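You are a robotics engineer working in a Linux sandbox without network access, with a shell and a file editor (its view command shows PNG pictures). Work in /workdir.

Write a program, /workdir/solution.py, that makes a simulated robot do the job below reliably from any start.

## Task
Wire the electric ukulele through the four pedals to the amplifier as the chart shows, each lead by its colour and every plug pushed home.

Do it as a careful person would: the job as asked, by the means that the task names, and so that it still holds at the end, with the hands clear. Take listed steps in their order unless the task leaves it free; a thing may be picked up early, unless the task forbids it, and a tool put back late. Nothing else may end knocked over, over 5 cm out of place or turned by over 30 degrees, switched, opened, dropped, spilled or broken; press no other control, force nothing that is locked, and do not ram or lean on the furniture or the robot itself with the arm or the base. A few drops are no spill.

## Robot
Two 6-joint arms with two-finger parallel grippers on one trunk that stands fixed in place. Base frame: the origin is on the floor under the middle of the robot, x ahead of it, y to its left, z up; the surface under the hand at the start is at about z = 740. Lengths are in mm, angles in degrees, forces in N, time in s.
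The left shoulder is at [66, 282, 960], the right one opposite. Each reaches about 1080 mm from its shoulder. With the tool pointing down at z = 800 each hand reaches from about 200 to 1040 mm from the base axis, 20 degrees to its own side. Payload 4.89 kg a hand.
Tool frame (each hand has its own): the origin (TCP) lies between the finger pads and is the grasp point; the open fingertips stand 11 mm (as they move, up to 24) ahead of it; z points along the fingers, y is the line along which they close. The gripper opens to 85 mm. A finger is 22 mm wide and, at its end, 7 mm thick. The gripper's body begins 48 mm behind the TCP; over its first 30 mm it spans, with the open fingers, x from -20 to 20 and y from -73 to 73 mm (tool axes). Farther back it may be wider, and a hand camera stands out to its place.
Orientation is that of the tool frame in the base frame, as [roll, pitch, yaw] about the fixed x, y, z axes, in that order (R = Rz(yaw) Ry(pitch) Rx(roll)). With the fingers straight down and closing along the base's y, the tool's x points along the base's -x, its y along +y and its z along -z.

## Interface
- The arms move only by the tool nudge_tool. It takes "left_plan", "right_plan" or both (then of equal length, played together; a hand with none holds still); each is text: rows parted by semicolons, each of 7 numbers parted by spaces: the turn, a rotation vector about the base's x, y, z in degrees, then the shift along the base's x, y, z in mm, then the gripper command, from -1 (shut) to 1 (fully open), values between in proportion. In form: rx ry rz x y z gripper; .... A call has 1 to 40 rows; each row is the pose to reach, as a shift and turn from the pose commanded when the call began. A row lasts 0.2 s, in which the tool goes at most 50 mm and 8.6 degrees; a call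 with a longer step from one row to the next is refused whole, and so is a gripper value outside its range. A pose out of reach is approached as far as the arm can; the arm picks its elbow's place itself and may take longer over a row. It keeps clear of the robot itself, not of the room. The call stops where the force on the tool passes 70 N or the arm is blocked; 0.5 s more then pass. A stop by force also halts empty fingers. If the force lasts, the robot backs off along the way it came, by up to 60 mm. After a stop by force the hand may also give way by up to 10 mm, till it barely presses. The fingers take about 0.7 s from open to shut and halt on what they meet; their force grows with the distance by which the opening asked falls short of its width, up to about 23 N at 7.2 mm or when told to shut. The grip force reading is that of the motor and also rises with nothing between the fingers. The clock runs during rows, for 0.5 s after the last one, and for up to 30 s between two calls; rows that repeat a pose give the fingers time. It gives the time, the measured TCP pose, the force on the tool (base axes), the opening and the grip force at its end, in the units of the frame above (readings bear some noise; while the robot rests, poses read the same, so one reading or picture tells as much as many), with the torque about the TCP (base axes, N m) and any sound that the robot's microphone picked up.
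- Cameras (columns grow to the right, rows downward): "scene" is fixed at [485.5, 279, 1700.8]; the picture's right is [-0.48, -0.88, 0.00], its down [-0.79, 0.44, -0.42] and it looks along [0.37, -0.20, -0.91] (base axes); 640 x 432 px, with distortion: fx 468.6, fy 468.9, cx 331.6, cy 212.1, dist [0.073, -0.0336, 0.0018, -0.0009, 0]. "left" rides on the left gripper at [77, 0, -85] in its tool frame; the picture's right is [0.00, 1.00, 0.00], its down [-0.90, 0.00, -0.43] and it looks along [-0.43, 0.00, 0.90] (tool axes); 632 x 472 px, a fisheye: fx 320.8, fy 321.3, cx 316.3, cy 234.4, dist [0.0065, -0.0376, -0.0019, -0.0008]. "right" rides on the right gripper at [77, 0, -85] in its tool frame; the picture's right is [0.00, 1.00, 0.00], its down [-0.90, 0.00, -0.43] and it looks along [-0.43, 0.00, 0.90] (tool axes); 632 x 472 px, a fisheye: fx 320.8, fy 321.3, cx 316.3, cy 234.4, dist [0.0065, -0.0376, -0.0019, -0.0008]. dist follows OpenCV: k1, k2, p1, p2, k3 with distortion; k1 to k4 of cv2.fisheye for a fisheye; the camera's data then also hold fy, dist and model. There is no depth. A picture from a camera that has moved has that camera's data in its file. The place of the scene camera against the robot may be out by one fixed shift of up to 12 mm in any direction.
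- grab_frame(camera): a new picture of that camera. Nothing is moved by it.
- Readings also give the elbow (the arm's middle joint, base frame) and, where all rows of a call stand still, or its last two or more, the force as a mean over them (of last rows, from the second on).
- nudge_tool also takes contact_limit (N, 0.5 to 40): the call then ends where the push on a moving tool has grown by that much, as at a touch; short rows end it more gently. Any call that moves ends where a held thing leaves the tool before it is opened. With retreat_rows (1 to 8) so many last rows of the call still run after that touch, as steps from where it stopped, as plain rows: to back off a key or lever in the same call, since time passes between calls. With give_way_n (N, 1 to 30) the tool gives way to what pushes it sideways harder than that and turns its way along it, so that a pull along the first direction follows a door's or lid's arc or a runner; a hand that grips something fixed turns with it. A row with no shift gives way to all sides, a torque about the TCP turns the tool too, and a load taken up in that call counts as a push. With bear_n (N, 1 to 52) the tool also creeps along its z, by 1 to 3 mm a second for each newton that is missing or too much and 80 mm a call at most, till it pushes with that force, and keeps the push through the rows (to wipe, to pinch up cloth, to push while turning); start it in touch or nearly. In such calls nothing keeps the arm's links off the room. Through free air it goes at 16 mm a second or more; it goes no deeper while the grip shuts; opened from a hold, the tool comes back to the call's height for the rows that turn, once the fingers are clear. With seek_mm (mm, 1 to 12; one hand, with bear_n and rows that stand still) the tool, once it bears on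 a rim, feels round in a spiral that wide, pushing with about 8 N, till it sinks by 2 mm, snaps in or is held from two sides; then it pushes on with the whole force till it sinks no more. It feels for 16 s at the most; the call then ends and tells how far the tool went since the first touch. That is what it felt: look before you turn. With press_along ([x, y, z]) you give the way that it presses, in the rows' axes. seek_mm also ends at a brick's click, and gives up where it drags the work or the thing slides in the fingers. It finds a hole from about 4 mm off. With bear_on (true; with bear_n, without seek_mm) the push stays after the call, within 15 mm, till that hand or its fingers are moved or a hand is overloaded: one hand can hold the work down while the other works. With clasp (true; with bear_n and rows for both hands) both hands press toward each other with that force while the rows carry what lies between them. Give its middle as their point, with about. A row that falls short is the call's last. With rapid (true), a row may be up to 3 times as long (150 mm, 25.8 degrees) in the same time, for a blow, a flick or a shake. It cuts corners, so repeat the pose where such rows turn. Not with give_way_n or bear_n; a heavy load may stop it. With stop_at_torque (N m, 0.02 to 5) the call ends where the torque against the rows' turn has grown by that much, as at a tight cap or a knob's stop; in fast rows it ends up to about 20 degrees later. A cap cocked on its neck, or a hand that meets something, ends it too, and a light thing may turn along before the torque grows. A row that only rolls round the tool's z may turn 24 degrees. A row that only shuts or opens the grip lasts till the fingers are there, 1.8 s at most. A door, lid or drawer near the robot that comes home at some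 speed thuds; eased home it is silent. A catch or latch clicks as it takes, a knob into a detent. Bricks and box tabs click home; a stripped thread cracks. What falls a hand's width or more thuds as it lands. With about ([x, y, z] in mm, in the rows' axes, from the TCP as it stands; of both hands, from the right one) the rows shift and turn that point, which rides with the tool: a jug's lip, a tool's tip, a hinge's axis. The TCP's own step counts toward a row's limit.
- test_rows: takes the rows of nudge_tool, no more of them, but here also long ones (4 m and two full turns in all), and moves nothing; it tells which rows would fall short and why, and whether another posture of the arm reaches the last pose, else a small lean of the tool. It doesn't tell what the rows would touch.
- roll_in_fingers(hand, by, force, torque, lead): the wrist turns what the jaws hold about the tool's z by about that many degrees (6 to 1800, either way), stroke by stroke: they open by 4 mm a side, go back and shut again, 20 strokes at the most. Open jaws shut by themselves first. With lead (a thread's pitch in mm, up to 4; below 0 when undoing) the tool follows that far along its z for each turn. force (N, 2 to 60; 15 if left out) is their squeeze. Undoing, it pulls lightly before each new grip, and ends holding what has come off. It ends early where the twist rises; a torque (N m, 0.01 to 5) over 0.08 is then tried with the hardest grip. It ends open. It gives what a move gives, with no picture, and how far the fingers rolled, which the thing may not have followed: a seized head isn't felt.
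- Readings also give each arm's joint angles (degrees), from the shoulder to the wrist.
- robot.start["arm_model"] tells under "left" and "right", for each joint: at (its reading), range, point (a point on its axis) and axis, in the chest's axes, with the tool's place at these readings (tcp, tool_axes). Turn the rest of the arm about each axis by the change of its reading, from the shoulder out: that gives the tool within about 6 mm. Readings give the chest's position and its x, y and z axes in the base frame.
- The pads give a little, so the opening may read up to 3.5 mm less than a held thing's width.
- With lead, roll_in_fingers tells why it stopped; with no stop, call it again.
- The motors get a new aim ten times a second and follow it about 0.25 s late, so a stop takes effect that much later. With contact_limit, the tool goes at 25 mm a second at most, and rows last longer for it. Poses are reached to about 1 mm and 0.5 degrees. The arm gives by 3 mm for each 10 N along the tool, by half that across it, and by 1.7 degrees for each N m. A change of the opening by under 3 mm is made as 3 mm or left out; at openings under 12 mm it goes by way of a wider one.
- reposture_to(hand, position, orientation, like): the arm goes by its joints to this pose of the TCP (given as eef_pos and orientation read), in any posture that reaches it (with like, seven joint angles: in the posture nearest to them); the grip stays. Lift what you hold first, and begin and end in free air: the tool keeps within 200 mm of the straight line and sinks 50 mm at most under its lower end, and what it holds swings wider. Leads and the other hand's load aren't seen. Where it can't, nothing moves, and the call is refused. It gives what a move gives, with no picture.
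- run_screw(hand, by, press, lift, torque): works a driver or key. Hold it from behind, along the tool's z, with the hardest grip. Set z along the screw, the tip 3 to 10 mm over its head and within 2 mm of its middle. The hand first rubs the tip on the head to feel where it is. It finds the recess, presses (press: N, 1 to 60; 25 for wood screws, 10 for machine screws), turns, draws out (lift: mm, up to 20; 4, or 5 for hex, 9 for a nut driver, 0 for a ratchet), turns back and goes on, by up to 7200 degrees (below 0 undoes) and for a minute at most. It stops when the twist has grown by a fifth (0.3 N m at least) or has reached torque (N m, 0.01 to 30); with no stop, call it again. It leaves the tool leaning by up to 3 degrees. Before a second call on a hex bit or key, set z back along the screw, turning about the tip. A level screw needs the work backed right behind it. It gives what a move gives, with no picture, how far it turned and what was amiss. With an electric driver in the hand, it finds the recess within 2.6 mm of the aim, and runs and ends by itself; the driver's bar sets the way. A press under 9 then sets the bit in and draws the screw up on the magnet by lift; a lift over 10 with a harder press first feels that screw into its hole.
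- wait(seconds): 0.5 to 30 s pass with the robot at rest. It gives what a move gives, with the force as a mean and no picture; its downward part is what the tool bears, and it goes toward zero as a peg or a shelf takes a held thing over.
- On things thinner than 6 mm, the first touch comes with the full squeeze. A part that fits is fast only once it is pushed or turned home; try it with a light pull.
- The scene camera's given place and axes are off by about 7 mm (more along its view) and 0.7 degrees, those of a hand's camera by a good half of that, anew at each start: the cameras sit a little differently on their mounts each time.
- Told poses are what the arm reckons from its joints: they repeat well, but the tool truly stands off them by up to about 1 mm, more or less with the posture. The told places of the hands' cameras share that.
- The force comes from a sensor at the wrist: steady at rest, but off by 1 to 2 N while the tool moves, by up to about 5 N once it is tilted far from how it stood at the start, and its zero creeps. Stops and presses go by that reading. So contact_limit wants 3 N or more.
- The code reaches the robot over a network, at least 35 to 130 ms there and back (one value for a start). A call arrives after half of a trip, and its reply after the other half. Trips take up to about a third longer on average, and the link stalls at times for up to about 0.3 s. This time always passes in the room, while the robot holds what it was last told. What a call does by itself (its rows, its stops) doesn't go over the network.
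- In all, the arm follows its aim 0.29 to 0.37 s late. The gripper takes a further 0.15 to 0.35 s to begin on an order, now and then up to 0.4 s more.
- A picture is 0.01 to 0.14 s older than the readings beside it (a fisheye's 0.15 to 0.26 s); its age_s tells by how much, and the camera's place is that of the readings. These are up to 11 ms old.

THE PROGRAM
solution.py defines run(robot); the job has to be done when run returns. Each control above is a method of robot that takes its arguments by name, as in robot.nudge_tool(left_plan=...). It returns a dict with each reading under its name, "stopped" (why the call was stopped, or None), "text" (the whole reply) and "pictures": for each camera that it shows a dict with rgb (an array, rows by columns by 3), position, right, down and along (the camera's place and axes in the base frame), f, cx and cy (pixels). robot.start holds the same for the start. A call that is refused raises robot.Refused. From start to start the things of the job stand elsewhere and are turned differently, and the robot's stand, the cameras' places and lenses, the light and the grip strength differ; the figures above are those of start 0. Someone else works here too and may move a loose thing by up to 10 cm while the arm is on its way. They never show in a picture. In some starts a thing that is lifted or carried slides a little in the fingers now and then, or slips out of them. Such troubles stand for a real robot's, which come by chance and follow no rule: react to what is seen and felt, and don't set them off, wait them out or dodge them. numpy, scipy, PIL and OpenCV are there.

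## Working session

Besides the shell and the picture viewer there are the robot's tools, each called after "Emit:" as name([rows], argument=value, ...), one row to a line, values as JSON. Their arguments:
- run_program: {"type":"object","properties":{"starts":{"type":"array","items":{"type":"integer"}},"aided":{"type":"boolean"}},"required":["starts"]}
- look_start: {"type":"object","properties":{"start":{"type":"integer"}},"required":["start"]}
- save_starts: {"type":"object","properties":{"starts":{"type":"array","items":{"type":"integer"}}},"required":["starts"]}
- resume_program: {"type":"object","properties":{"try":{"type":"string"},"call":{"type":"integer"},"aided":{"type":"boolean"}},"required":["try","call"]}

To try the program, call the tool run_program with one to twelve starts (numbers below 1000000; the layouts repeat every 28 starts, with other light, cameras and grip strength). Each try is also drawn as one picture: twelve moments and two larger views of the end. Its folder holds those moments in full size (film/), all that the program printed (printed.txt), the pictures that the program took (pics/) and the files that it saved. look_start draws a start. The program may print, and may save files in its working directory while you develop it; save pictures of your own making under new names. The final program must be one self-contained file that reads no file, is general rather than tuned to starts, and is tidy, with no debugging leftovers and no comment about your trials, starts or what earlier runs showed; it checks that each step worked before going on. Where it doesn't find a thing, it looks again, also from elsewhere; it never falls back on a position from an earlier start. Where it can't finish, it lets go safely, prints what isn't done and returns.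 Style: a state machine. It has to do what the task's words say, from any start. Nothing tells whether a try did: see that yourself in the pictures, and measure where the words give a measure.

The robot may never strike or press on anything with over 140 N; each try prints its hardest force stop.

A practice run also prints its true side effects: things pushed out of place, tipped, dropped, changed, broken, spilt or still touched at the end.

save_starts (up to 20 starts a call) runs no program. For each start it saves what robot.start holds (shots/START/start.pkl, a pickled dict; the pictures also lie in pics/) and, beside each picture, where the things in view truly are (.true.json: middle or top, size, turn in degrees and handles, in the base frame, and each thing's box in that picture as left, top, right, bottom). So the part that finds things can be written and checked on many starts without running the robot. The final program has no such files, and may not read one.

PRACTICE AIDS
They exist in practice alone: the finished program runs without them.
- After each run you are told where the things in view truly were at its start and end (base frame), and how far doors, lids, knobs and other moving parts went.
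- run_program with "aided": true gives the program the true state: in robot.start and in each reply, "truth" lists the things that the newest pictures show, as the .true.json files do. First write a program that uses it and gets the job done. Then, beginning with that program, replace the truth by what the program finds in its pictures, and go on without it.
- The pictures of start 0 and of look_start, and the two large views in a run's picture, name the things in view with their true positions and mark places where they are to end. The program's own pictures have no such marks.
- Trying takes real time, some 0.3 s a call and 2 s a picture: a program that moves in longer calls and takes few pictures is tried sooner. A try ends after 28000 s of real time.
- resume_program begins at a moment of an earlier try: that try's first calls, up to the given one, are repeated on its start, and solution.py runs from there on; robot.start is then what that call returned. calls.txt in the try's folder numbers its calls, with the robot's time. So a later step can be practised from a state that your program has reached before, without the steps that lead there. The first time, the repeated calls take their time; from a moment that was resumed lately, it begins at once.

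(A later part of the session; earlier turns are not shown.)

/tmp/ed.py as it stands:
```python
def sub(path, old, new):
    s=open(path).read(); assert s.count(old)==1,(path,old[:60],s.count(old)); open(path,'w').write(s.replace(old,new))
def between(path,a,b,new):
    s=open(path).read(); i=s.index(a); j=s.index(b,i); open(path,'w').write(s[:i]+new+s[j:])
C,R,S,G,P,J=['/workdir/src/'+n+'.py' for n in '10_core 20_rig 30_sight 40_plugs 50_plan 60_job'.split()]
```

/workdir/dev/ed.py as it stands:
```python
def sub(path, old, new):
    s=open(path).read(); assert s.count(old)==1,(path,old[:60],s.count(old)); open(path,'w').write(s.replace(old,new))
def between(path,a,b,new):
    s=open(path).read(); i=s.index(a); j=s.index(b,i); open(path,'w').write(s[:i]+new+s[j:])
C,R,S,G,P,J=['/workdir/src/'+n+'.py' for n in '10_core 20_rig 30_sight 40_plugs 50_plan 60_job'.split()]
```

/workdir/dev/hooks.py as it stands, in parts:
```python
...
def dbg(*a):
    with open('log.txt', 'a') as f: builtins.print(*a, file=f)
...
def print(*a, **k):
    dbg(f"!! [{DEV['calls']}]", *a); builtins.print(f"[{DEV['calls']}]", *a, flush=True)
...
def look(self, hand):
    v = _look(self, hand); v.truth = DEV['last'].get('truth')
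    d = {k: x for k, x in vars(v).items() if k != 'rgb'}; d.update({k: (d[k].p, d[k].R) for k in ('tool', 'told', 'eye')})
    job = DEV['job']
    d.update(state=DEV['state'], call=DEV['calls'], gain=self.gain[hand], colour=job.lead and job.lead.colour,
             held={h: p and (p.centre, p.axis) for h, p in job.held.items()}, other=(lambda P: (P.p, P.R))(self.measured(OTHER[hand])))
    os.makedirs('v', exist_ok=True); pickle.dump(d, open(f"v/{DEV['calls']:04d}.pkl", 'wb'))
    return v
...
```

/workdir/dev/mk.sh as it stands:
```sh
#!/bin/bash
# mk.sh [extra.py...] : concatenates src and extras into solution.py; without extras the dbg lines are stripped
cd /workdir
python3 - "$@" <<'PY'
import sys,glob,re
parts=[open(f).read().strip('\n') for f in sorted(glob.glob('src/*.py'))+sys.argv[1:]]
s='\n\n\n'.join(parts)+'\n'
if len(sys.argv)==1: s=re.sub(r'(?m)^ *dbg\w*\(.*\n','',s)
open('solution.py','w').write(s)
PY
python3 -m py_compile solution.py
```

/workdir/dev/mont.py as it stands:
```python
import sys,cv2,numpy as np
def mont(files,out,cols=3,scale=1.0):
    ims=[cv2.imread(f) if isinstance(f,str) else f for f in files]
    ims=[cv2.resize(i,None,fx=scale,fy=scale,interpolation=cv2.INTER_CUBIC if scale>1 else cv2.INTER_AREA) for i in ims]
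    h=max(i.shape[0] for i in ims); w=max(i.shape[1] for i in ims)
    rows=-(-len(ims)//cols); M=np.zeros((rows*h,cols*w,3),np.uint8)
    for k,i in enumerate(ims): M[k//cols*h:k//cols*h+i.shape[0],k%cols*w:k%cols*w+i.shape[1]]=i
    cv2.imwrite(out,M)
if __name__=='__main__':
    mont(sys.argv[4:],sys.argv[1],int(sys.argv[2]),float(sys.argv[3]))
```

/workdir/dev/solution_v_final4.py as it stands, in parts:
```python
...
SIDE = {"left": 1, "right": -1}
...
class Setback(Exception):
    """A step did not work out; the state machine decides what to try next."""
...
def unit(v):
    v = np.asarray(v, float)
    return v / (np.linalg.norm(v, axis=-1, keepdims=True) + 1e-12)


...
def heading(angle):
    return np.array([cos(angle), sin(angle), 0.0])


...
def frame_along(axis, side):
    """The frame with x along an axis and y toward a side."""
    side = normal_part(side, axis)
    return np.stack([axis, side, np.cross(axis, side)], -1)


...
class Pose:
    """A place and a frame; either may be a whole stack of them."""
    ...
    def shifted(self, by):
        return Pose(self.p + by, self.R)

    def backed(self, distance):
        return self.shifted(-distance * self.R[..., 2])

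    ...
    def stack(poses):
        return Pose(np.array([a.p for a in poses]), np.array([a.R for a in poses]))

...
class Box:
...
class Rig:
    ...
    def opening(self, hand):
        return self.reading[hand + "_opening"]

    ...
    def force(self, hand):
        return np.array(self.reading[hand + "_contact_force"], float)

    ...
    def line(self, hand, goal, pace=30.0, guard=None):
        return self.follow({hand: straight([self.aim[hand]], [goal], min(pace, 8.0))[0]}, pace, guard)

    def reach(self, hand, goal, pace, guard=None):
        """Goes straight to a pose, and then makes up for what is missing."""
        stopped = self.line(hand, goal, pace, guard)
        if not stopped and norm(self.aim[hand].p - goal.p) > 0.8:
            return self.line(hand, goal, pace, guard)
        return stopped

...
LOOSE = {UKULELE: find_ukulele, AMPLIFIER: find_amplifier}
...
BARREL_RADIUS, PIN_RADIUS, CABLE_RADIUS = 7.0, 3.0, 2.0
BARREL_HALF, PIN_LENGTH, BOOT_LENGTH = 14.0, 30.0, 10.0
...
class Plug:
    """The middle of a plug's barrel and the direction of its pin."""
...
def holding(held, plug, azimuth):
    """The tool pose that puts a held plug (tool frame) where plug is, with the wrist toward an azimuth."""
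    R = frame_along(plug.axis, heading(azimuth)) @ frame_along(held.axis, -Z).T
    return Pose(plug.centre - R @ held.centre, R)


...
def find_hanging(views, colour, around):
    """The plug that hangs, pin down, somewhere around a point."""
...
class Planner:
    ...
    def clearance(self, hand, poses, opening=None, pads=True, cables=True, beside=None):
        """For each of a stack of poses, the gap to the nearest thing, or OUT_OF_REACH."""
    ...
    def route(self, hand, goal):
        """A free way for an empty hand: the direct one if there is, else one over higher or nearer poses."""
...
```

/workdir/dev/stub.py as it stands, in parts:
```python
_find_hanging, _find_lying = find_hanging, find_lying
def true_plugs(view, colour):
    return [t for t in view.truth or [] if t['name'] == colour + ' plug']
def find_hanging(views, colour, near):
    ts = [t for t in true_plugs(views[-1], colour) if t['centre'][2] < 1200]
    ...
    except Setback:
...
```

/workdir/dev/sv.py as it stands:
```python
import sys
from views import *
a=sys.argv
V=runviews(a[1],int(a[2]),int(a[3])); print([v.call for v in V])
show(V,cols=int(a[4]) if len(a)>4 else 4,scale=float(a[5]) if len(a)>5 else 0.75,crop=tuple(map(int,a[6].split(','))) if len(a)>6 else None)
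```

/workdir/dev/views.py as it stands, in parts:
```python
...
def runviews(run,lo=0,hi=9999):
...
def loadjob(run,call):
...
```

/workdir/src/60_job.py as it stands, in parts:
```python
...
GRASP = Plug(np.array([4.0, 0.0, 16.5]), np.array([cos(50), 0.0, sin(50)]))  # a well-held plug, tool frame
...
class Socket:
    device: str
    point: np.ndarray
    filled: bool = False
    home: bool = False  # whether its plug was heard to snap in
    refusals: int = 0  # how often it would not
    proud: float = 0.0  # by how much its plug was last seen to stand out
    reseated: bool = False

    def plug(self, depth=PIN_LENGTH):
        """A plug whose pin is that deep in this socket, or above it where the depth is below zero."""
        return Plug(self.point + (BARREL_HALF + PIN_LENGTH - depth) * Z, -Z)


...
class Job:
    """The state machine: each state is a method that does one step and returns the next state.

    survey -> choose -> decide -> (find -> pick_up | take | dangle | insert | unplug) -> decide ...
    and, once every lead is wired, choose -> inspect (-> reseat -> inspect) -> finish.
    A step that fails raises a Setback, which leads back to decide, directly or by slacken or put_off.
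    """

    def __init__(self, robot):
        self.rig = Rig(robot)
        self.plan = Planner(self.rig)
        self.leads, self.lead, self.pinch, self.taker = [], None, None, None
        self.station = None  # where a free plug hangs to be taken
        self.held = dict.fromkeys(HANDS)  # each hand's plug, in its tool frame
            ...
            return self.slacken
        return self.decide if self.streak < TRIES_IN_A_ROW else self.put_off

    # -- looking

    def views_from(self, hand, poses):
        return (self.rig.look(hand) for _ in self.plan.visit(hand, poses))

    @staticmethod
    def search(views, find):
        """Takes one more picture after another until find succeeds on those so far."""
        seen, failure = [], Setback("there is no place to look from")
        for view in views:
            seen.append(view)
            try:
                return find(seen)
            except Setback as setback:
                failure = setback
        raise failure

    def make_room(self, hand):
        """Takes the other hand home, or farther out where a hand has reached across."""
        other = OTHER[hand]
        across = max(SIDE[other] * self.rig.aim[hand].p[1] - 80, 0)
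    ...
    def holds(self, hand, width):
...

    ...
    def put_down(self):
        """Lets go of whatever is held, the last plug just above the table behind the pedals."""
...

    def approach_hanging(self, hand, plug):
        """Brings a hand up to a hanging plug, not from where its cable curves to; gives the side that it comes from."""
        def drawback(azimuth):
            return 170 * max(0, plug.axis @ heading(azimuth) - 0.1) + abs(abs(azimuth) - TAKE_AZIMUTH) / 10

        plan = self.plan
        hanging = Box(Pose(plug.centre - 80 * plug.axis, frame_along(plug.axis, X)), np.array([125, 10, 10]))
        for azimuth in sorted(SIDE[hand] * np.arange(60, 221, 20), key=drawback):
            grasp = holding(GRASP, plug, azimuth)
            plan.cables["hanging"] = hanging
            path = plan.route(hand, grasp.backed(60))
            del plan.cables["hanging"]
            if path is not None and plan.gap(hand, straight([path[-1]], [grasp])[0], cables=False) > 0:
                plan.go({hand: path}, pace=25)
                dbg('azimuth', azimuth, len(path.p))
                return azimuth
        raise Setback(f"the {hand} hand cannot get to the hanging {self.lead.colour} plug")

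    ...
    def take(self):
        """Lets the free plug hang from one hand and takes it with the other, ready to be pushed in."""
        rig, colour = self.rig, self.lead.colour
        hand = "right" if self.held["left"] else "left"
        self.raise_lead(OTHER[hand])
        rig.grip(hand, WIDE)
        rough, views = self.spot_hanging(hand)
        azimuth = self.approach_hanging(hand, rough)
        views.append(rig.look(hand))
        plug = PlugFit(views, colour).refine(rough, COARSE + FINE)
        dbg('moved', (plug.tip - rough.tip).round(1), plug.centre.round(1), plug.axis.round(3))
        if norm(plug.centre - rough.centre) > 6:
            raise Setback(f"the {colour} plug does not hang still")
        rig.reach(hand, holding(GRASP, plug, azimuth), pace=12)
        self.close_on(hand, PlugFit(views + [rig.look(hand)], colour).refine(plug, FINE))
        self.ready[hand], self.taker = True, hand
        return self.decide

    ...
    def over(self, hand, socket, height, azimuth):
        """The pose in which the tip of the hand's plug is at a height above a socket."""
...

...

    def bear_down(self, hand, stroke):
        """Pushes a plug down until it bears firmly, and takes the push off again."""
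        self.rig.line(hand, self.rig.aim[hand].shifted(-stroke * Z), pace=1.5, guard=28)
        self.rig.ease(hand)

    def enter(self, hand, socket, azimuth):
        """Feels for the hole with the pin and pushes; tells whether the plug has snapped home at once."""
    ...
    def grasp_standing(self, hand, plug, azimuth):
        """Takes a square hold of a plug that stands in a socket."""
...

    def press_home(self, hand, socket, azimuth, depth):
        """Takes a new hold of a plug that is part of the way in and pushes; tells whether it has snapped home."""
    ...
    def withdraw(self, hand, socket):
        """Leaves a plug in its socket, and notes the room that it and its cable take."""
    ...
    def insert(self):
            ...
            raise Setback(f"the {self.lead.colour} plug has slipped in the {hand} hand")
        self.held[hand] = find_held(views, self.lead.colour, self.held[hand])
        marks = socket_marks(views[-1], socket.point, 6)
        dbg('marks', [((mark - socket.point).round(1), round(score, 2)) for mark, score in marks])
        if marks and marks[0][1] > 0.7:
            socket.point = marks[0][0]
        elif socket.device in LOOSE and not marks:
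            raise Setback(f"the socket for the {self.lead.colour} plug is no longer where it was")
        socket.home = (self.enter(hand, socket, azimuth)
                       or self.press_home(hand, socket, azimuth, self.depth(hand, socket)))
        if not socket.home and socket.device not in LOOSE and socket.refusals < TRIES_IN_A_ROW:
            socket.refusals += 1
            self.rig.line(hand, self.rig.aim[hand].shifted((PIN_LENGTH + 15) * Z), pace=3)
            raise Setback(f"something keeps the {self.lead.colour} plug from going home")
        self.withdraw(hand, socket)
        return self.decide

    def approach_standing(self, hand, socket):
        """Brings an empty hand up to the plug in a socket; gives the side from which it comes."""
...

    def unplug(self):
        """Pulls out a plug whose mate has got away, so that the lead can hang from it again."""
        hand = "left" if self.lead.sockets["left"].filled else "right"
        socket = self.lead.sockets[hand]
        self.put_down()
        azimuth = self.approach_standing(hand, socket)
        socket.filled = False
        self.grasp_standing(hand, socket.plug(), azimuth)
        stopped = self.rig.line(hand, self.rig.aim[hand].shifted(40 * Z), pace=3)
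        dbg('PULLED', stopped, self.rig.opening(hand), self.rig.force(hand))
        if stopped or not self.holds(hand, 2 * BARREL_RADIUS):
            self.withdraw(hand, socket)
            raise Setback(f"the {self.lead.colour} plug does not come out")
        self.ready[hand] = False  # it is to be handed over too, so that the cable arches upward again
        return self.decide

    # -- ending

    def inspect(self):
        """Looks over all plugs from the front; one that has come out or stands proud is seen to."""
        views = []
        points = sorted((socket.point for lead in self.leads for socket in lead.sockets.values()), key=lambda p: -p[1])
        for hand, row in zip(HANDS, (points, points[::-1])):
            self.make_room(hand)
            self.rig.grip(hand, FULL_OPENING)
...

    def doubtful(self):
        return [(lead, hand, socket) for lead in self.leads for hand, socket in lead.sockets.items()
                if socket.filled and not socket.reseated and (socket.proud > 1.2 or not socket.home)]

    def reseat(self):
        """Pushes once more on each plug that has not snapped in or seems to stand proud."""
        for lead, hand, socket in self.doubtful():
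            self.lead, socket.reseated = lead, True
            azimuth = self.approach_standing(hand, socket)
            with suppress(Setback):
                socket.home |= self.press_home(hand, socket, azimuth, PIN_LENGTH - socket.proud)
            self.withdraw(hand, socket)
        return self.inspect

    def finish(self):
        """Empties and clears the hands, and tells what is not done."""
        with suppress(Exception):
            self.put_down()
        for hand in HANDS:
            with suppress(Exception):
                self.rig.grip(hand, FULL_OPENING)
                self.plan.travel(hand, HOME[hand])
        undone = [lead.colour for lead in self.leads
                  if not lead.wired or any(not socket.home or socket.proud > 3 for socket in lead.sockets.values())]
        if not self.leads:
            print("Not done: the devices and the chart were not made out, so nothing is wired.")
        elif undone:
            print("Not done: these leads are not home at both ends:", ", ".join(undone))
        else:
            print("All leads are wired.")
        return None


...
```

View /tmp/b.png

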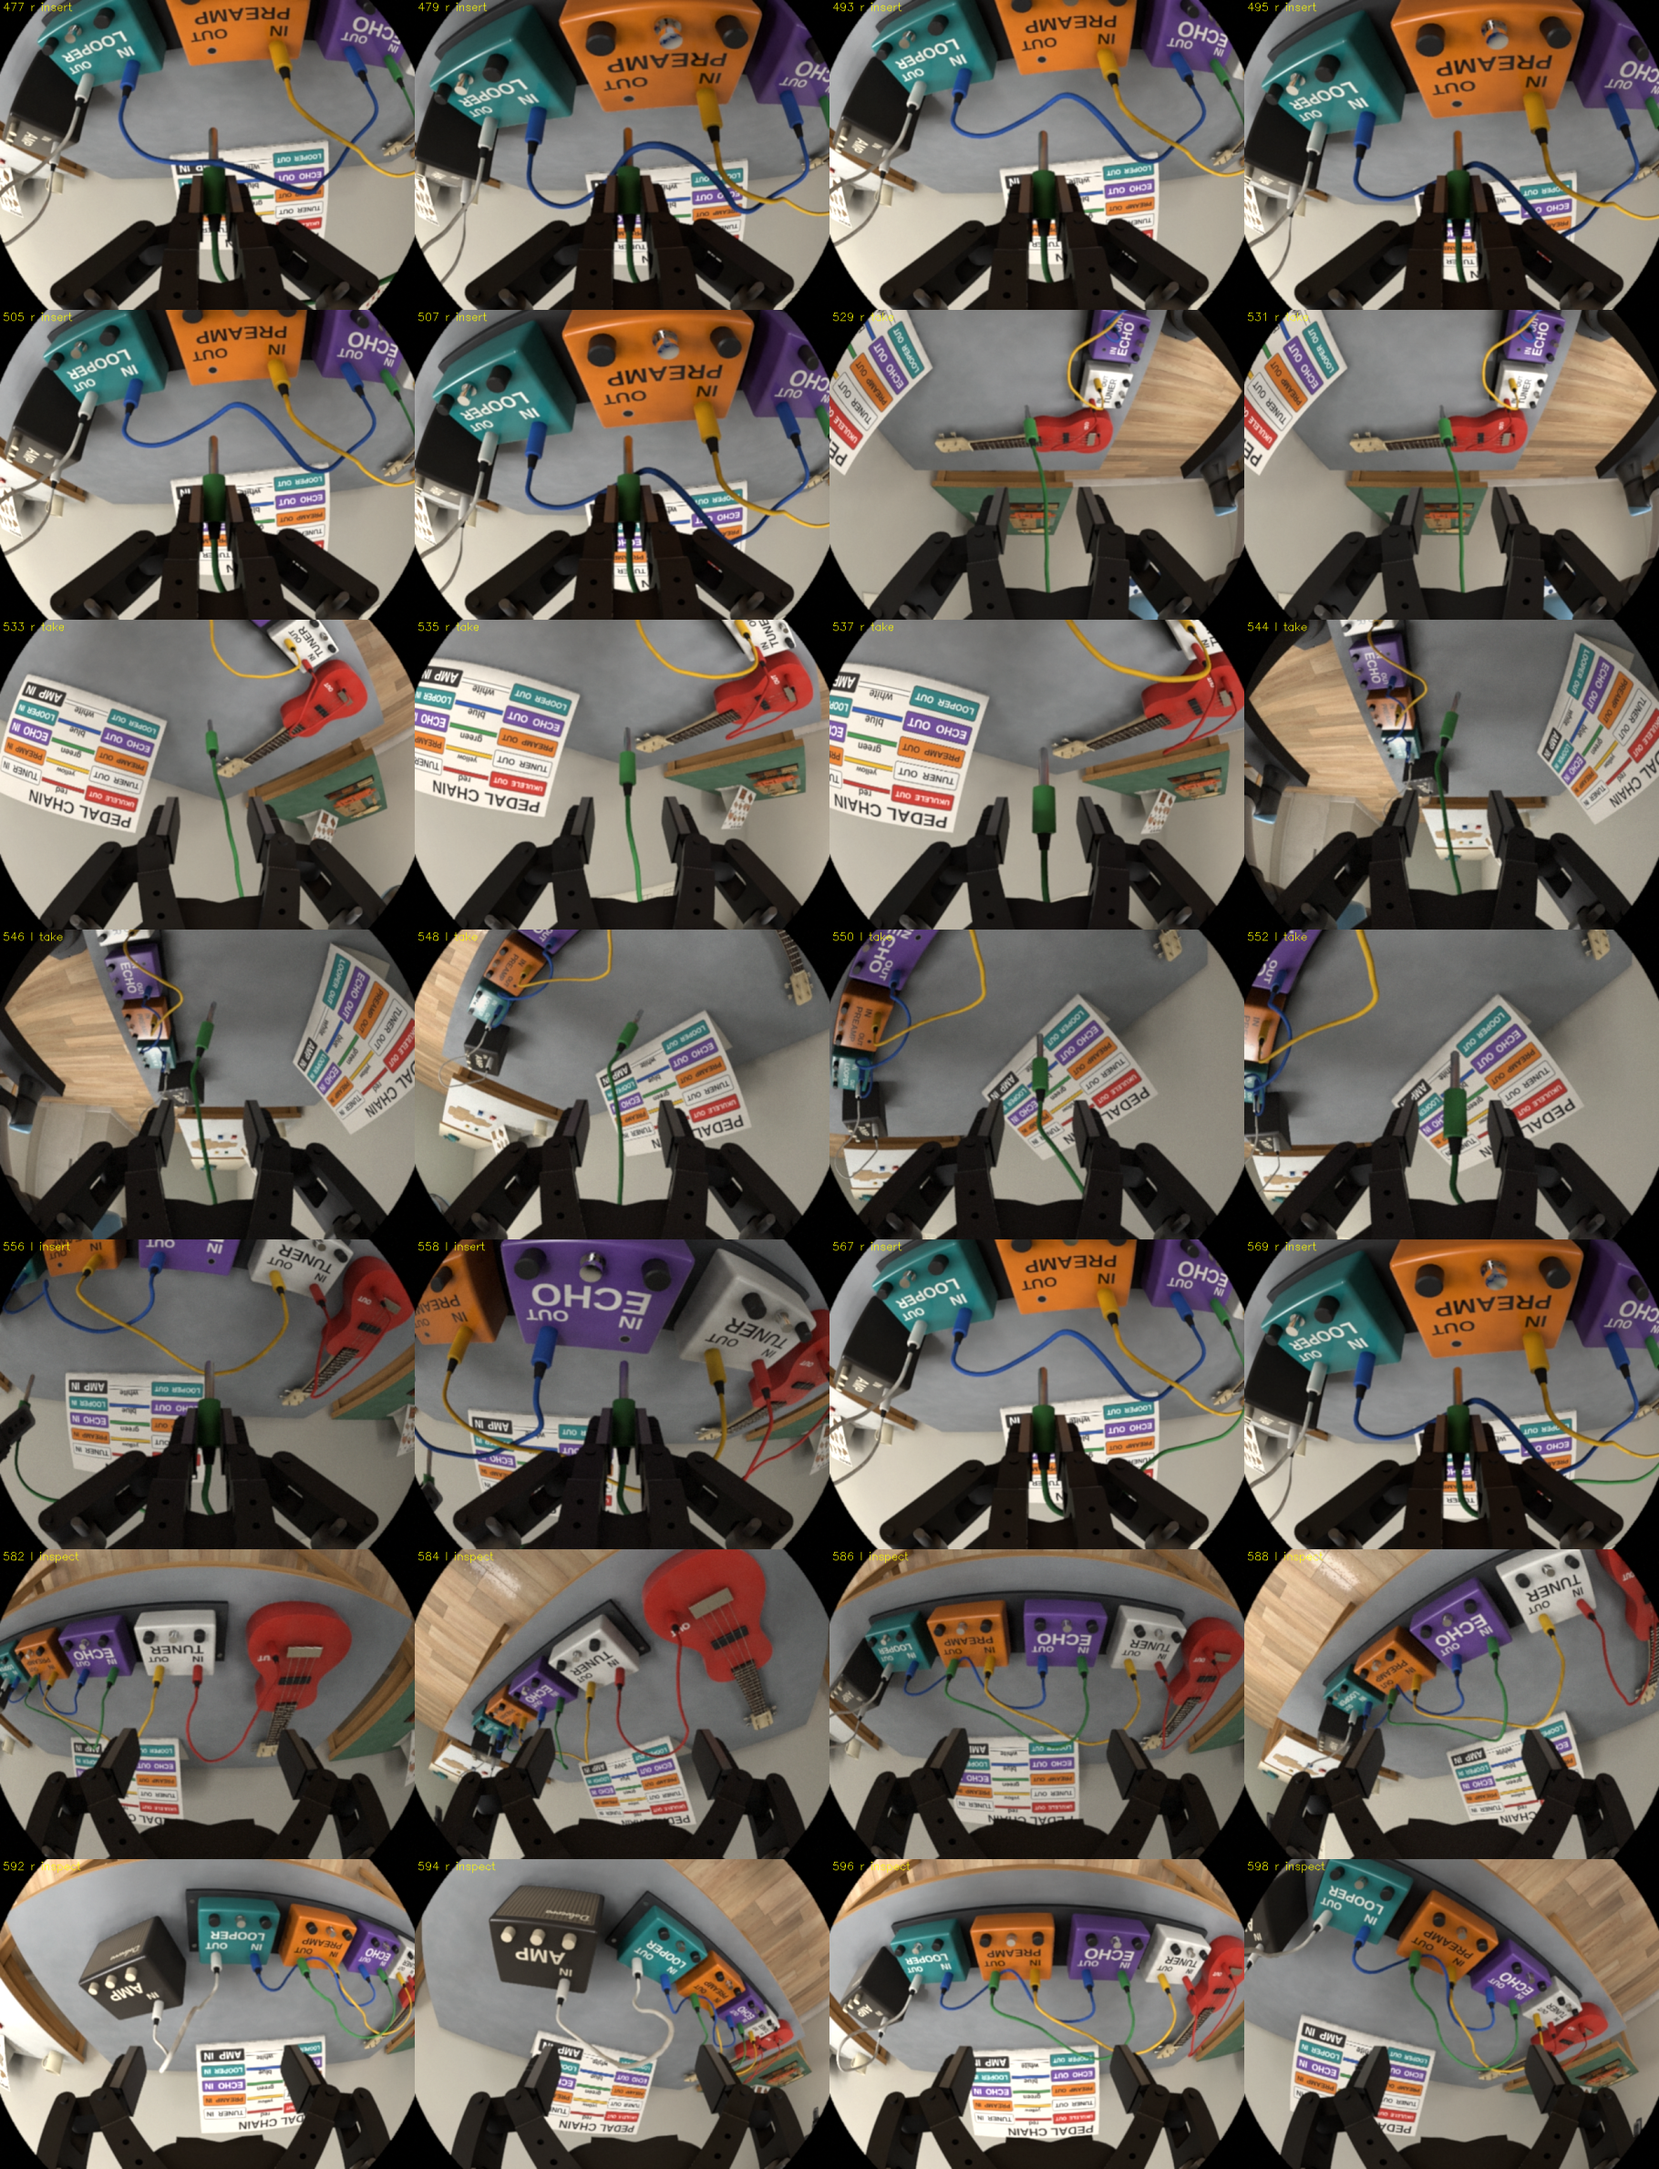

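```bash
cd /workdir && cat > dev/t64.py <<'EOF'
from views import *
for run,call,hand in (('533',204,'left'),('545',388,'left'),('548',216,'right'),('560',240,'left'),('563',436,'left'),('586',211,'left')):
    job=loadjob('064_start'+run,call+12)
    V=[v for v in runviews('064_start'+run,call,call+9)]
    V=V[-2:]
    try: plug=find_hanging(V,job.lead.colour,job.station)
    except Setback as e: print(run,e); continue
    plan=job.plan
    print(run,plug.centre.round(),plug.axis.round(2),job.rig.aim[hand].p.round())
    hanging = Box(Pose(plug.centre - 80 * plug.axis, frame_along(plug.axis, X)), np.array([125, 10, 10]))
    for k in (0,0.5):
      out=[]
      for az in SIDE[hand]*np.arange(60,221,20):
        g=holding(GRASP,Plug(plug.centre,unit(plug.axis*(1-k)-k*Z)),az)
        plan.cables['hanging']=hanging
        c=plan.clearance(hand,Pose.stack([g.backed(60)]))[0]; r=plan.route(hand,g.backed(60))
        del plan.cables['hanging']
        c2=plan.clearance(hand,Pose.stack([g.backed(60),g]),cables=False)
        out.append(f'{az}:{c:.0f}/{c2[0]:.0f}/{c2[1]:.0f}/{"-" if r is None else "R"}')
      print('  ',k,' '.join(out))
EOF
dev/py t64.py
```

```text
533 [828.  13. 982.] [-0.14  0.44 -0.89] [ 781.   40. 1094.]
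   0 60:-1000/-1000/-1000/- 80:-1000/-1000/-1000/- 100:5/5/33/R 120:-2/-2/9/- 140:-2/-2/3/- 160:-29/-29/-12/- 180:-84/-84/-55/- 200:-77/-77/-52/- 220:-1000/-1000/-30/-
   0.5 60:-1000/-1000/-1000/- 80:-1000/-1000/85/- 100:31/85/90/R 120:29/75/73/R 140:28/63/56/R 160:26/45/43/R 180:-19/-19/-13/- 200:-88/-88/-57/- 220:-92/-92/-47/-
545 [824. -14. 985.] [-0.28  0.4  -0.87] [ 780.   40. 1094.]
   0 60:-1000/-1000/-1000/- 80:-1000/-1000/-1000/- 100:-1000/-1000/-1000/- 120:-23/-23/2/- 140:-45/-45/-32/- 160:-56/-56/-13/- 180:-78/-78/-55/- 200:-1000/-1000/-62/- 220:-1000/-1000/-1000/-
   0.5 60:-1000/-1000/-1000/- 80:-1000/-1000/-1000/- 100:29/61/71/R 120:32/51/51/R 140:31/34/29/R 160:16/16/23/R 180:-47/-47/-35/- 200:-84/-84/-71/- 220:-1000/-1000/-62/-
548 [819.   1. 976.] [-0.21 -0.4  -0.89] [ 780.  -40. 1093.]
   0 -60:-1000/-1000/-1000/- -80:-1000/-1000/-1000/- -100:-1000/-1000/39/- -120:-1/-1/12/- -140:-13/-13/-3/- -160:-30/-30/-13/- -180:-81/-81/-59/- -200:-90/-90/-52/- -220:-1000/-1000/-1000/-
   0.5 -60:-1000/-1000/-1000/- -80:-1000/-1000/87/- -100:29/82/91/R -120:30/72/69/R -140:30/57/53/R -160:28/37/35/R -180:-26/-26/-22/- -200:-93/-93/-65/- -220:-92/-92/-51/-
560 [828.  14. 982.] [-0.16  0.43 -0.89] [ 779.   41. 1094.]
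   0 60:-1000/-1000/-1000/- 80:-1000/-1000/-1000/- 100:-1000/-1000/34/- 120:-1/-1/11/- 140:-5/-5/-0/- 160:-27/-27/-9/- 180:-79/-79/-54/- 200:-83/-83/-54/- 220:-1000/-1000/-35/-
   0.5 60:-1000/-1000/-1000/- 80:-1000/-1000/87/- 100:30/87/91/R 120:29/76/74/R 140:29/62/55/R 160:26/45/44/R 180:-18/-18/-13/- 200:-86/-86/-58/- 220:-98/-98/-48/-
563 [826.  -3. 981.] [-0.26  0.41 -0.88] [ 781.   41. 1094.]
   0 60:-1000/-1000/-1000/- 80:-1000/-1000/-1000/- 100:-1000/-1000/-1000/- 120:-14/-14/8/- 140:-37/-37/-23/- 160:-46/-46/-10/- 180:-76/-76/-53/- 200:-1000/-1000/-59/- 220:-1000/-1000/-1000/-
   0.5 60:-1000/-1000/-1000/- 80:-1000/-1000/-1000/- 100:29/72/80/R 120:31/61/60/R 140:31/42/38/R 160:26/26/31/R 180:-37/-37/-27/- 200:-87/-87/-67/- 220:-1000/-1000/-59/-
586 [822.  11. 980.] [-0.14  0.48 -0.87] [ 780.   40. 1095.]
   0 60:-1000/-1000/-1000/- 80:-1000/-1000/-1000/- 100:-4/-4/29/- 120:-10/-10/-1/- 140:-7/-7/6/- 160:-41/-41/-26/- 180:-93/-93/-62/- 200:-69/-69/-49/- 220:-1000/-1000/-25/-
   0.5 60:-1000/-1000/-1000/- 80:-1000/-1000/79/- 100:31/81/88/R 120:29/70/68/R 140:28/62/55/R 160:26/39/36/R 180:-23/-23/-19/- 200:-89/-89/-61/- 220:-84/-84/-48/-
```

```bash
cd /workdir && sed -n '/^\[1[0-9][0-9]\] t=/,/^\[17[0-9]\] t=/p' runs/064_start569/log.txt | grep -v "stopped in row" | cut -c1-170 | head -40; dev/py sv.py 064_start569 125 150 4 0.72
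```

```text
[103] t=292 real=288 take red
   true hanging ([841.0, 31.0, 968.0], 6) err [ 0.2  0.1 -2.8]
azimuth 140 64
moved [-0.5  0.   0.6] [839.9  31.3 975.8] [ 0.1    0.002 -0.995]
closed left 14.3 [ 4.   0.4 16.4] [ 0.647 -0.005  0.763]
[120] t=348 real=345 dangle red
[124] t=373 real=372 take red
   true hanging ([817.0, -12.0, 971.0], 28) err [ 1.2  0.2 -0.6]
azimuth -120 99
moved [-0.5 -0.6 -0.1] [820.3  -8.1 979. ] [-0.242 -0.389 -0.889]
closed right 0.0 [ 4.3  0.5 16.9] [ 0.648 -0.005  0.762]
!! [137] take: the right hand has missed the red plug
[137] t=396 real=396 take red
   true hanging ([817.0, -11.0, 971.0], 28) err [ 1.1  0.3 -1.1]
azimuth -120 101
moved [-0.4 -0.3 -0. ] [820.4  -6.9 978.5] [-0.246 -0.391 -0.887]
closed right 0.0 [ 3.9  0.2 16.5] [0.645 0.002 0.765]
!! [152] take: the right hand has missed the red plug
[152] t=422 real=421 take red
   true hanging ([817.0, -11.0, 971.0], 28) err [ 1.8  0.2 -1.3]
azimuth -120 104
moved [-0.4 -0.4 -0.1] [821.   -7.1 978.3] [-0.249 -0.395 -0.884]
closed right 0.0 [ 3.6 -0.1 16.7] [ 0.641 -0.003  0.768]
!! [166] take: the right hand has missed the red plug
[166] t=446 real=445 put_off red
[173] t=490 real=483 find white
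[176] t=495 real=488 pick_up white
INJECT lead moved [ 86. -22.   0.]
   lying err [] true [[825.0, 39.0, 747.0], [834.0, -10.0, 747.0]]
!! [179] pick_up: no white plug is seen where a hand can take it
[179] t=505 real=493 find white
[182] t=512 real=499 pick_up white
   lying err [1.5, 1.3] true [[825.0, 39.0, 747.0], [834.0, -10.0, 747.0]]
pinch right 18.3 [835.3  39.2 747.2] 14.0 [ 0.   0.  18.5]
closed right 14.0 [ 0.  -0.7 20.6] [ 1.    -0.004 -0.026]
[193] t=569 real=551 take white
   true hanging ([849.0, 12.0, 967.0], 5) err [ 0.   0.5 -2.7]
azimuth 140 26
moved [-0.3 -0.2  0. ] [848.2  12.  974.4] [ 0.066  0.028 -0.997]
closed left 14.3 [ 4.  -0.1 15.6] [ 0.64  -0.006  0.769]
[126, 128, 130, 132, 134, 140, 142, 144, 146, 149]
```

View /tmp/a.png

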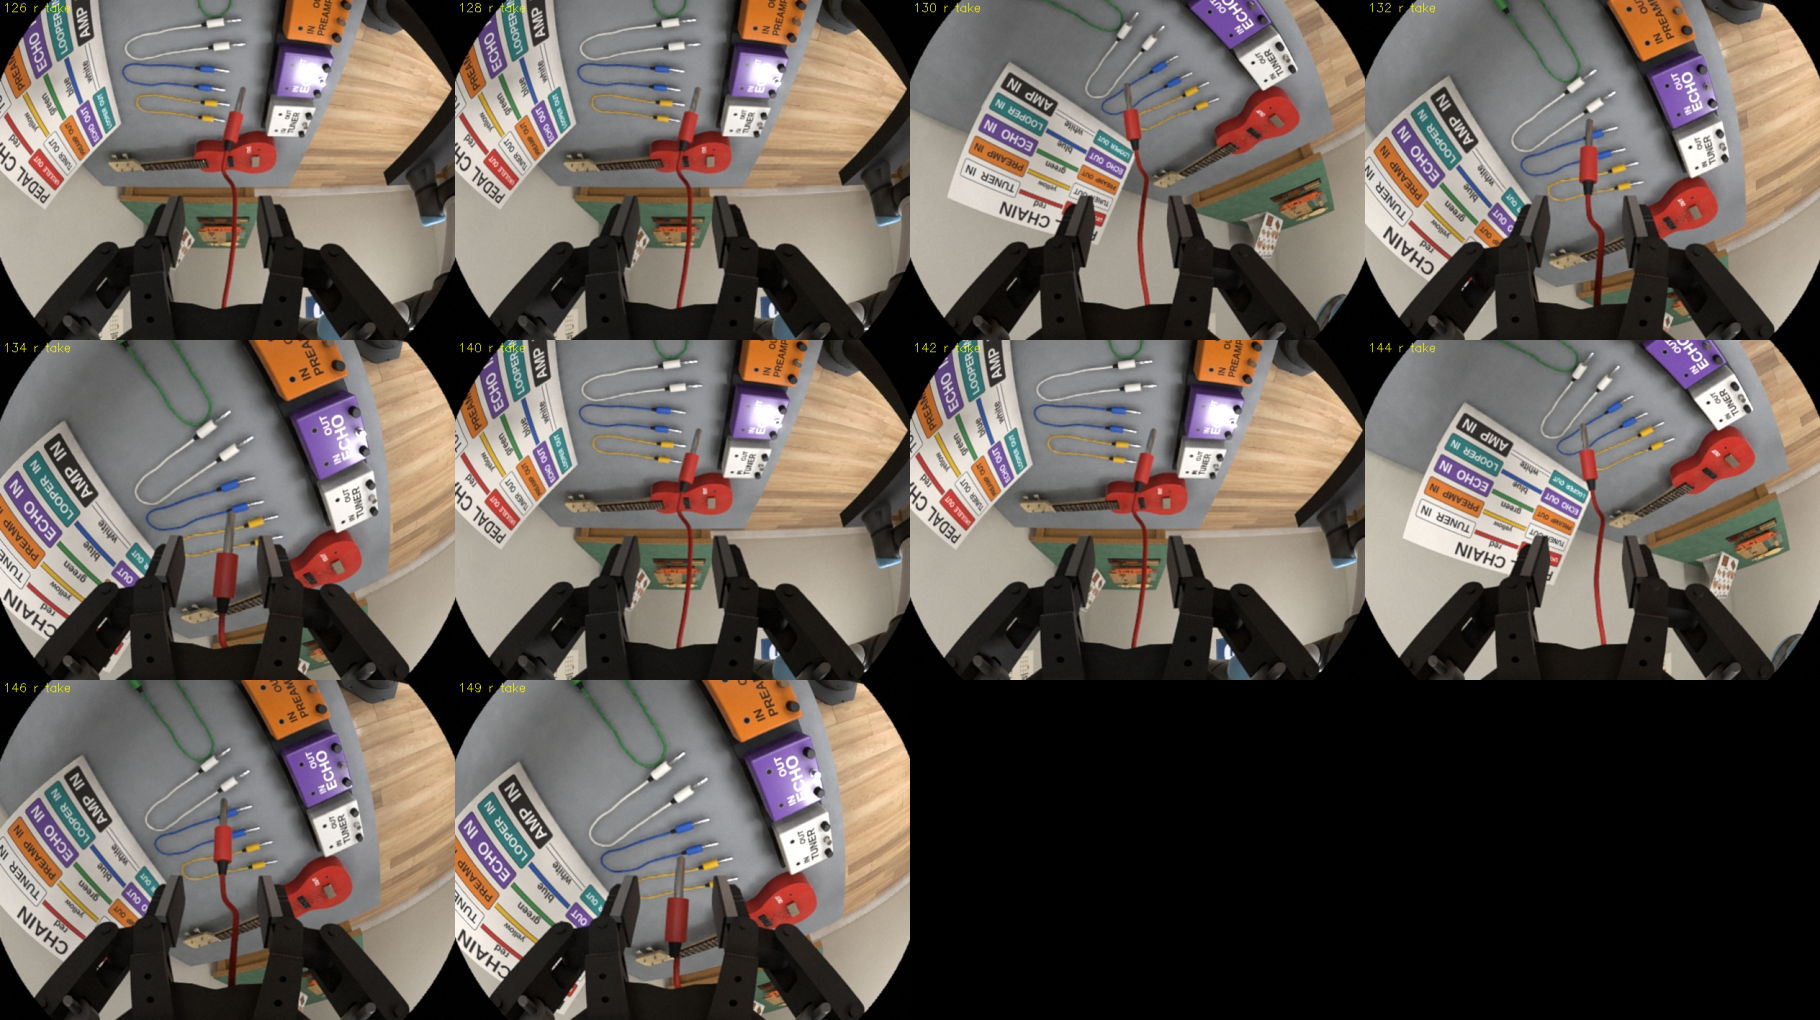

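```bash
cd /workdir && cat > dev/e.py <<'EOF'
from ed import *
sub(J, '''            grasp = holding(GRASP, plug, azimuth)
''', '''            grasp = self.taking(plug, azimuth)
''')
sub(J, '''        rig.reach(hand, holding(GRASP, plug, azimuth), pace=12)
''', '''        rig.reach(hand, self.taking(plug, azimuth), pace=12)
''')
sub(J, '''    def approach_hanging(self, hand, plug):
''', '''    @staticmethod
    def taking(plug, azimuth):
        """The pose that takes a hanging plug from a side, not so steep that the gripper would push the cable away."""
        excess = max(plug.axis @ heading(azimuth) - 0.2, 0)
        return holding(GRASP, Plug(plug.centre, unit(plug.axis - excess * heading(azimuth))), azimuth)

    def approach_hanging(self, hand, plug):
''')
sub(J, '''    def bear_down(self, hand, stroke):
''', '''    def sweep(self, hand, socket, azimuth):
        """Draws the held plug low across its socket, so that a cable that hangs over it is bent aside."""
        way = X if socket.refusals % 2 else -X
        for height, shift in ((60, 0), (60, -30), (4, -30), (4, 35), (4, 0)):
            self.rig.line(hand, self.over(hand, socket, height, azimuth).shifted(shift * way), pace=8, guard=12)
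            dbg('swept', height, shift, self.rig.force(hand), self.rig.look(hand).hand)

    def bear_down(self, hand, stroke):
''')
sub(J, '''        socket.home = (self.enter(hand, socket, azimuth)
''', '''        if socket.refusals:
            self.sweep(hand, socket, azimuth)
        socket.home = (self.enter(hand, socket, azimuth)
''')
EOF
dev/py e.py
cat > dev/x.py <<'EOF'
RESUME='/workdir/runs/064_start566/s/0491_insert.pkl'
def AT(job,name):
    if name in('put_off','reseat','finish'): return False
EOF
dev/mk.sh dev/hooks.py dev/stub.py dev/x.py
```

```text
(no output)
```

Emit:
resume_program(try="064_start566", call=491, aided=true)

```text
start 566: the program ran to its end; ended at 1645 s after 41 calls; force stops 0; side effects: none; picture: runs/065_start566/film.png
truly, at the start (base frame, mm): red lead middle [949.0, -163.0, 745.0]; red plug middle [832.0, -174.0, 747.0], turned -75.0 degrees; red plug middle [845.0, -220.0, 747.0], turned -69.0 degrees; yellow lead middle [927.0, 127.0, 743.0]; yellow plug middle [810.0, 136.0, 747.0], turned -82.0 degrees; yellow plug middle [816.0, 87.0, 747.0], turned -82.0 degrees; green lead middle [913.0, -298.0, 743.0]; green plug middle [799.0, -268.0, 747.0], turned -93.0 degrees; green plug middle [796.0, -318.0, 747.0], turned -93.0 degrees; blue lead middle [920.0, 2.0, 743.0]; blue plug middle [809.0, 43.0, 747.0], turned -98.0 degrees; blue plug middle [803.0, -7.0, 747.0], turned -98.0 degrees; white lead middle [909.0, -158.0, 743.0]; white plug middle [826.0, -75.0, 747.0], turned -118.0 degrees; white plug middle [798.0, -117.0, 747.0], turned -124.0 degrees; electric ukulele middle [885.0, 312.0, 763.0], turned -174.0 degrees
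truly, at the end (base frame, mm): red lead middle [741.0, 175.0, 872.0]; red plug middle [713.0, 133.0, 796.0], turned 162.0 degrees; red plug middle [676.0, 236.0, 782.0], turned -55.0 degrees; yellow lead middle [746.0, -15.0, 872.0]; yellow plug middle [713.0, -127.0, 796.0], turned -129.0 degrees; yellow plug middle [713.0, 77.0, 796.0], turned 58.0 degrees; green lead middle [684.0, -89.0, 890.0]; green plug middle [713.0, 3.0, 796.0], turned -10.0 degrees; green plug middle [713.0, -183.0, 797.0], turned -156.0 degrees; blue lead middle [722.0, -145.0, 862.0]; blue plug middle [713.0, -53.0, 796.0], turned 14.0 degrees; blue plug middle [713.0, -257.0, 796.0], turned 96.0 degrees; white lead middle [702.0, -352.0, 917.0]; white plug middle [762.0, -397.0, 844.0], turned 26.0 degrees; white plug middle [713.0, -313.0, 796.0], turned -117.0 degrees; practice amplifier middle [743.0, -440.0, 795.0], turned -70.0 degrees
[532] END time 1645.0 real 1837
```

```bash
cd /workdir && grep -v "stopped in row" runs/065*/log.txt | cut -c1-150; dev/py sv.py 065_start566 0 515 4 0.72
```

```text
[491] t=0 real=1681 insert green
hold [-3.  -0.2 -1.7] [-1.8 -0.  -2.7] 0.57 0.44
marks [(array([-0.1,  0.2, -0. ]), np.float64(0.98))]
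swept 60 0 [ 4.  -1.  -1.3] right
swept 60 -30 [ 5.3 -0.6 -0.4] right
swept 4 -30 [ 4.5 -0.8  0. ] right
swept 4 35 [ 4.2 -0.9 -0.1] right
swept 4 0 [ 6.1 -0.3 -0.7] right
PUSHED green right -190 0 depth 29.9 snap [4.4 0.1 1.2] [[0.0, 0.1, -17.8]]
FIRMED 29.9 [ 2.5  0.7 10.4]
[513] t=1618 real=1798 inspect green
stand_out red -2.5 0.77 False
stand_out red -1.5 1.03 False
stand_out yellow -1.0 1.0 False
stand_out yellow -1.5 0.84 False
stand_out green -1.0 0.95 False
stand_out green -0.5 0.88 False
stand_out blue -1.0 0.95 False
stand_out blue -1.5 0.93 False
stand_out white -1.0 1.03 False
stand_out white -2.0 1.07 False
[532] t=1645 real=1837 finish green
!! [532] END time 1645.0 real 1837
[493, 495, 497, 499, 501, 503, 505]
```

View /tmp/a.png

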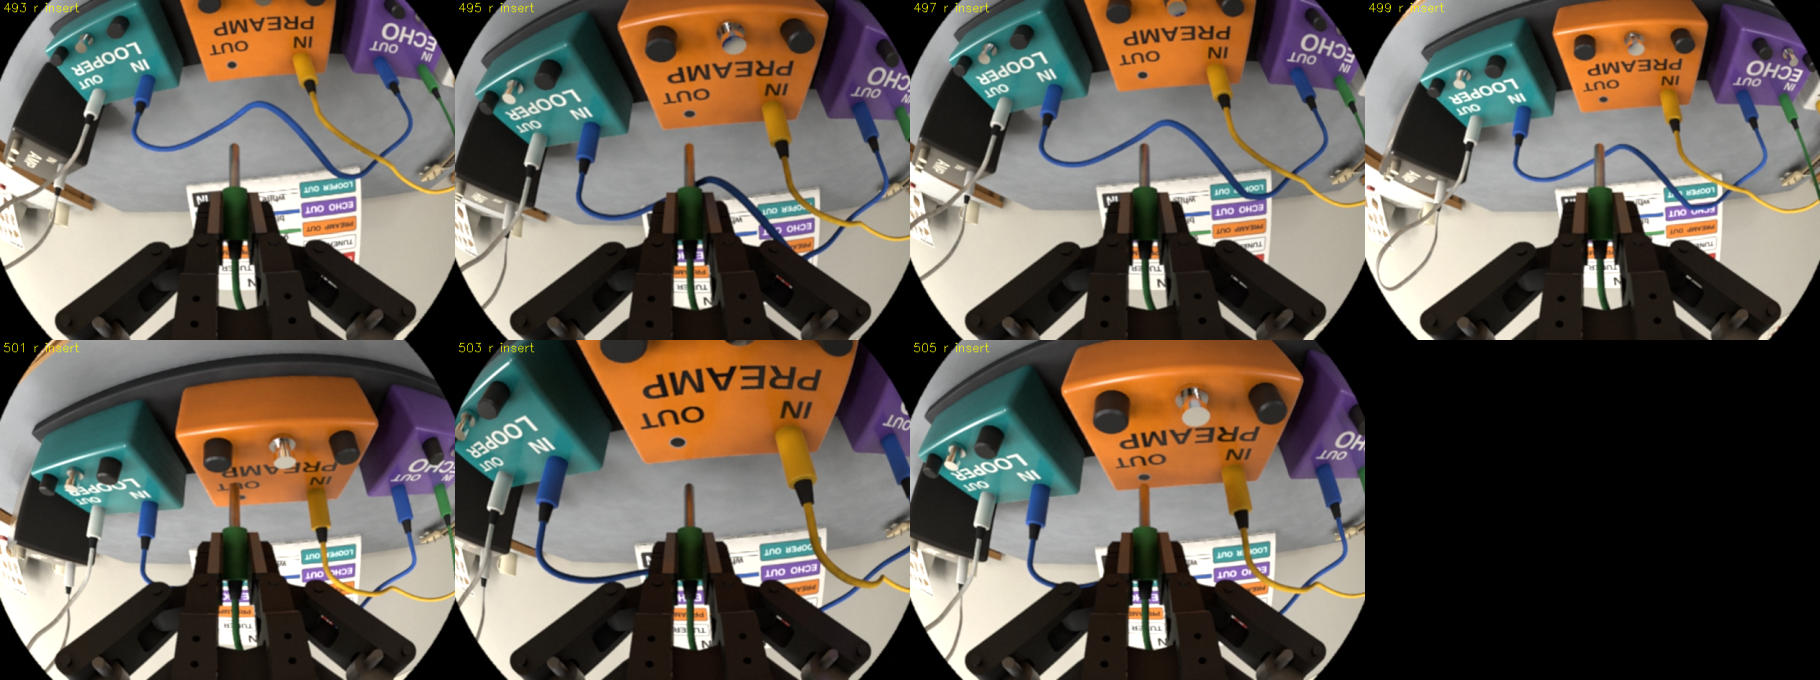

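```bash
cd /workdir && cat > dev/e.py <<'EOF'
from ed import *
sub(J, '''            dbg('swept', height, shift, self.rig.force(hand), self.rig.look(hand).hand)
''', '''            dbg('swept', height, shift, self.rig.force(hand))
''')
sub(J, '''    reseated: bool = False

''', '''    remedies: int = 0  # how often its plug has been seen to since

    @property
    def seated(self):
        return self.filled and self.home and self.proud < 1.2

''')
between(J, '    def unplug(self):', '    # -- ending', '''    def pull_out(self, hand, socket):
        """Draws a plug out of a pedal and keeps hold of it."""
        azimuth = self.approach_standing(hand, socket)
        socket.filled = False
        self.grasp_standing(hand, socket.plug(), azimuth)
        stopped = self.rig.line(hand, self.rig.aim[hand].shifted(40 * Z), pace=3)
        dbg('PULLED', stopped, self.rig.opening(hand), self.rig.force(hand))
        if stopped or not self.holds(hand, 2 * BARREL_RADIUS):
            self.withdraw(hand, socket)
            raise Setback(f"the {self.lead.colour} plug does not come out")

    def unplug(self):
        """Pulls out a plug whose mate has got away, so that the lead can hang from it again."""
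        hand = "left" if self.lead.sockets["left"].filled else "right"
        self.put_down()
        self.pull_out(hand, self.lead.sockets[hand])
        self.ready[hand] = False  # it is to be handed over too, so that the cable arches upward again
        return self.decide

''')
between(J, '    def doubtful(self):', '    def finish(self):', '''    def doubtful(self):
        """The plugs that have not snapped in or seem to stand proud, as long as a remedy is left for them."""
        return [(lead, hand, socket) for lead in self.leads for hand, socket in lead.sockets.items()
                if socket.filled and not socket.seated and socket.remedies < (1 if socket.device in LOOSE else 2)]

    def reseat(self):
        """Pushes once more on a doubtful plug; one that stays so is drawn out, to be plugged in anew."""
        self.lead, hand, socket = self.doubtful()[0]
        socket.remedies += 1
        if socket.remedies > 1:
            socket.refusals += 1
            self.pull_out(hand, socket)
            return self.decide
        azimuth = self.approach_standing(hand, socket)
        with suppress(Setback):
            socket.home |= self.press_home(hand, socket, azimuth, PIN_LENGTH - socket.proud)
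        self.withdraw(hand, socket)
        return self.inspect

''')
sub(J, '''        undone = [lead.colour for lead in self.leads
                  if not lead.wired or any(not socket.home or socket.proud > 3 for socket in lead.sockets.values())]
''', '''        undone = [lead.colour for lead in self.leads if not all(socket.seated for socket in lead.sockets.values())]
''')
sub(J, '''    and, once every lead is wired, choose -> inspect (-> reseat -> inspect) -> finish.
''', '''    and, once every lead is wired, choose -> inspect (-> reseat ... -> inspect) -> finish.
''')
EOF
dev/py e.py
cat > dev/x.py <<'EOF'
RESUME='/workdir/runs/064_start566/s/0491_insert.pkl'
N=[]
_sw=Job.sweep
def sweep(self,*a):
    N.append(1)
    if len(N)>1: _sw(self,*a)
Job.sweep=sweep
def PATCH(job):
    job.lead.sockets['right'].refusals=3
EOF
dev/mk.sh dev/hooks.py dev/stub.py dev/x.py
```

```text
(no output)
```

Emit:
resume_program(try="064_start566", call=491, aided=true)

```text
start 566: the program ran to its end; ended at 1784 s after 102 calls; force stops 0; side effects: none; picture: runs/066_start566/film.png
truly, at the start (base frame, mm): red lead middle [949.0, -163.0, 745.0]; red plug middle [832.0, -174.0, 747.0], turned -75.0 degrees; red plug middle [845.0, -220.0, 747.0], turned -69.0 degrees; yellow lead middle [927.0, 127.0, 743.0]; yellow plug middle [810.0, 136.0, 747.0], turned -82.0 degrees; yellow plug middle [816.0, 87.0, 747.0], turned -82.0 degrees; green lead middle [913.0, -298.0, 743.0]; green plug middle [799.0, -268.0, 747.0], turned -93.0 degrees; green plug middle [796.0, -318.0, 747.0], turned -93.0 degrees; blue lead middle [920.0, 2.0, 743.0]; blue plug middle [809.0, 43.0, 747.0], turned -98.0 degrees; blue plug middle [803.0, -7.0, 747.0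], turned -98.0 degrees; white lead middle [909.0, -158.0, 743.0]; white plug middle [826.0, -75.0, 747.0], turned -118.0 degrees; white plug middle [798.0, -117.0, 747.0], turned -124.0 degrees; electric ukulele middle [885.0, 312.0, 763.0], turned -174.0 degrees
truly, at the end (base frame, mm): red lead middle [741.0, 175.0, 872.0]; red plug middle [713.0, 133.0, 796.0], turned 162.0 degrees; red plug middle [676.0, 236.0, 782.0], turned -55.0 degrees; yellow lead middle [746.0, -15.0, 871.0]; yellow plug middle [713.0, -127.0, 796.0], turned -129.0 degrees; yellow plug middle [713.0, 77.0, 796.0], turned 58.0 degrees; green lead middle [685.0, -89.0, 890.0]; green plug middle [713.0, 3.0, 796.0], turned -10.0 degrees; green plug middle [713.0, -183.0, 796.0], turned -157.0 degrees; blue lead middle [711.0, -147.0, 853.0]; blue plug middle [713.0, -53.0, 796.0], turned 14.0 degrees; blue plug middle [713.0, -257.0, 796.0], turned 96.0 degrees; white lead middle [702.0, -352.0, 917.0]; white plug middle [762.0, -397.0, 844.0], turned 26.0 degrees; white plug middle [713.0, -313.0, 796.0], turned -117.0 degrees; practice amplifier middle [743.0, -440.0, 795.0], turned -70.0 degrees
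[593] All leads are wired.
[593] END time 1784.3 real 301
```

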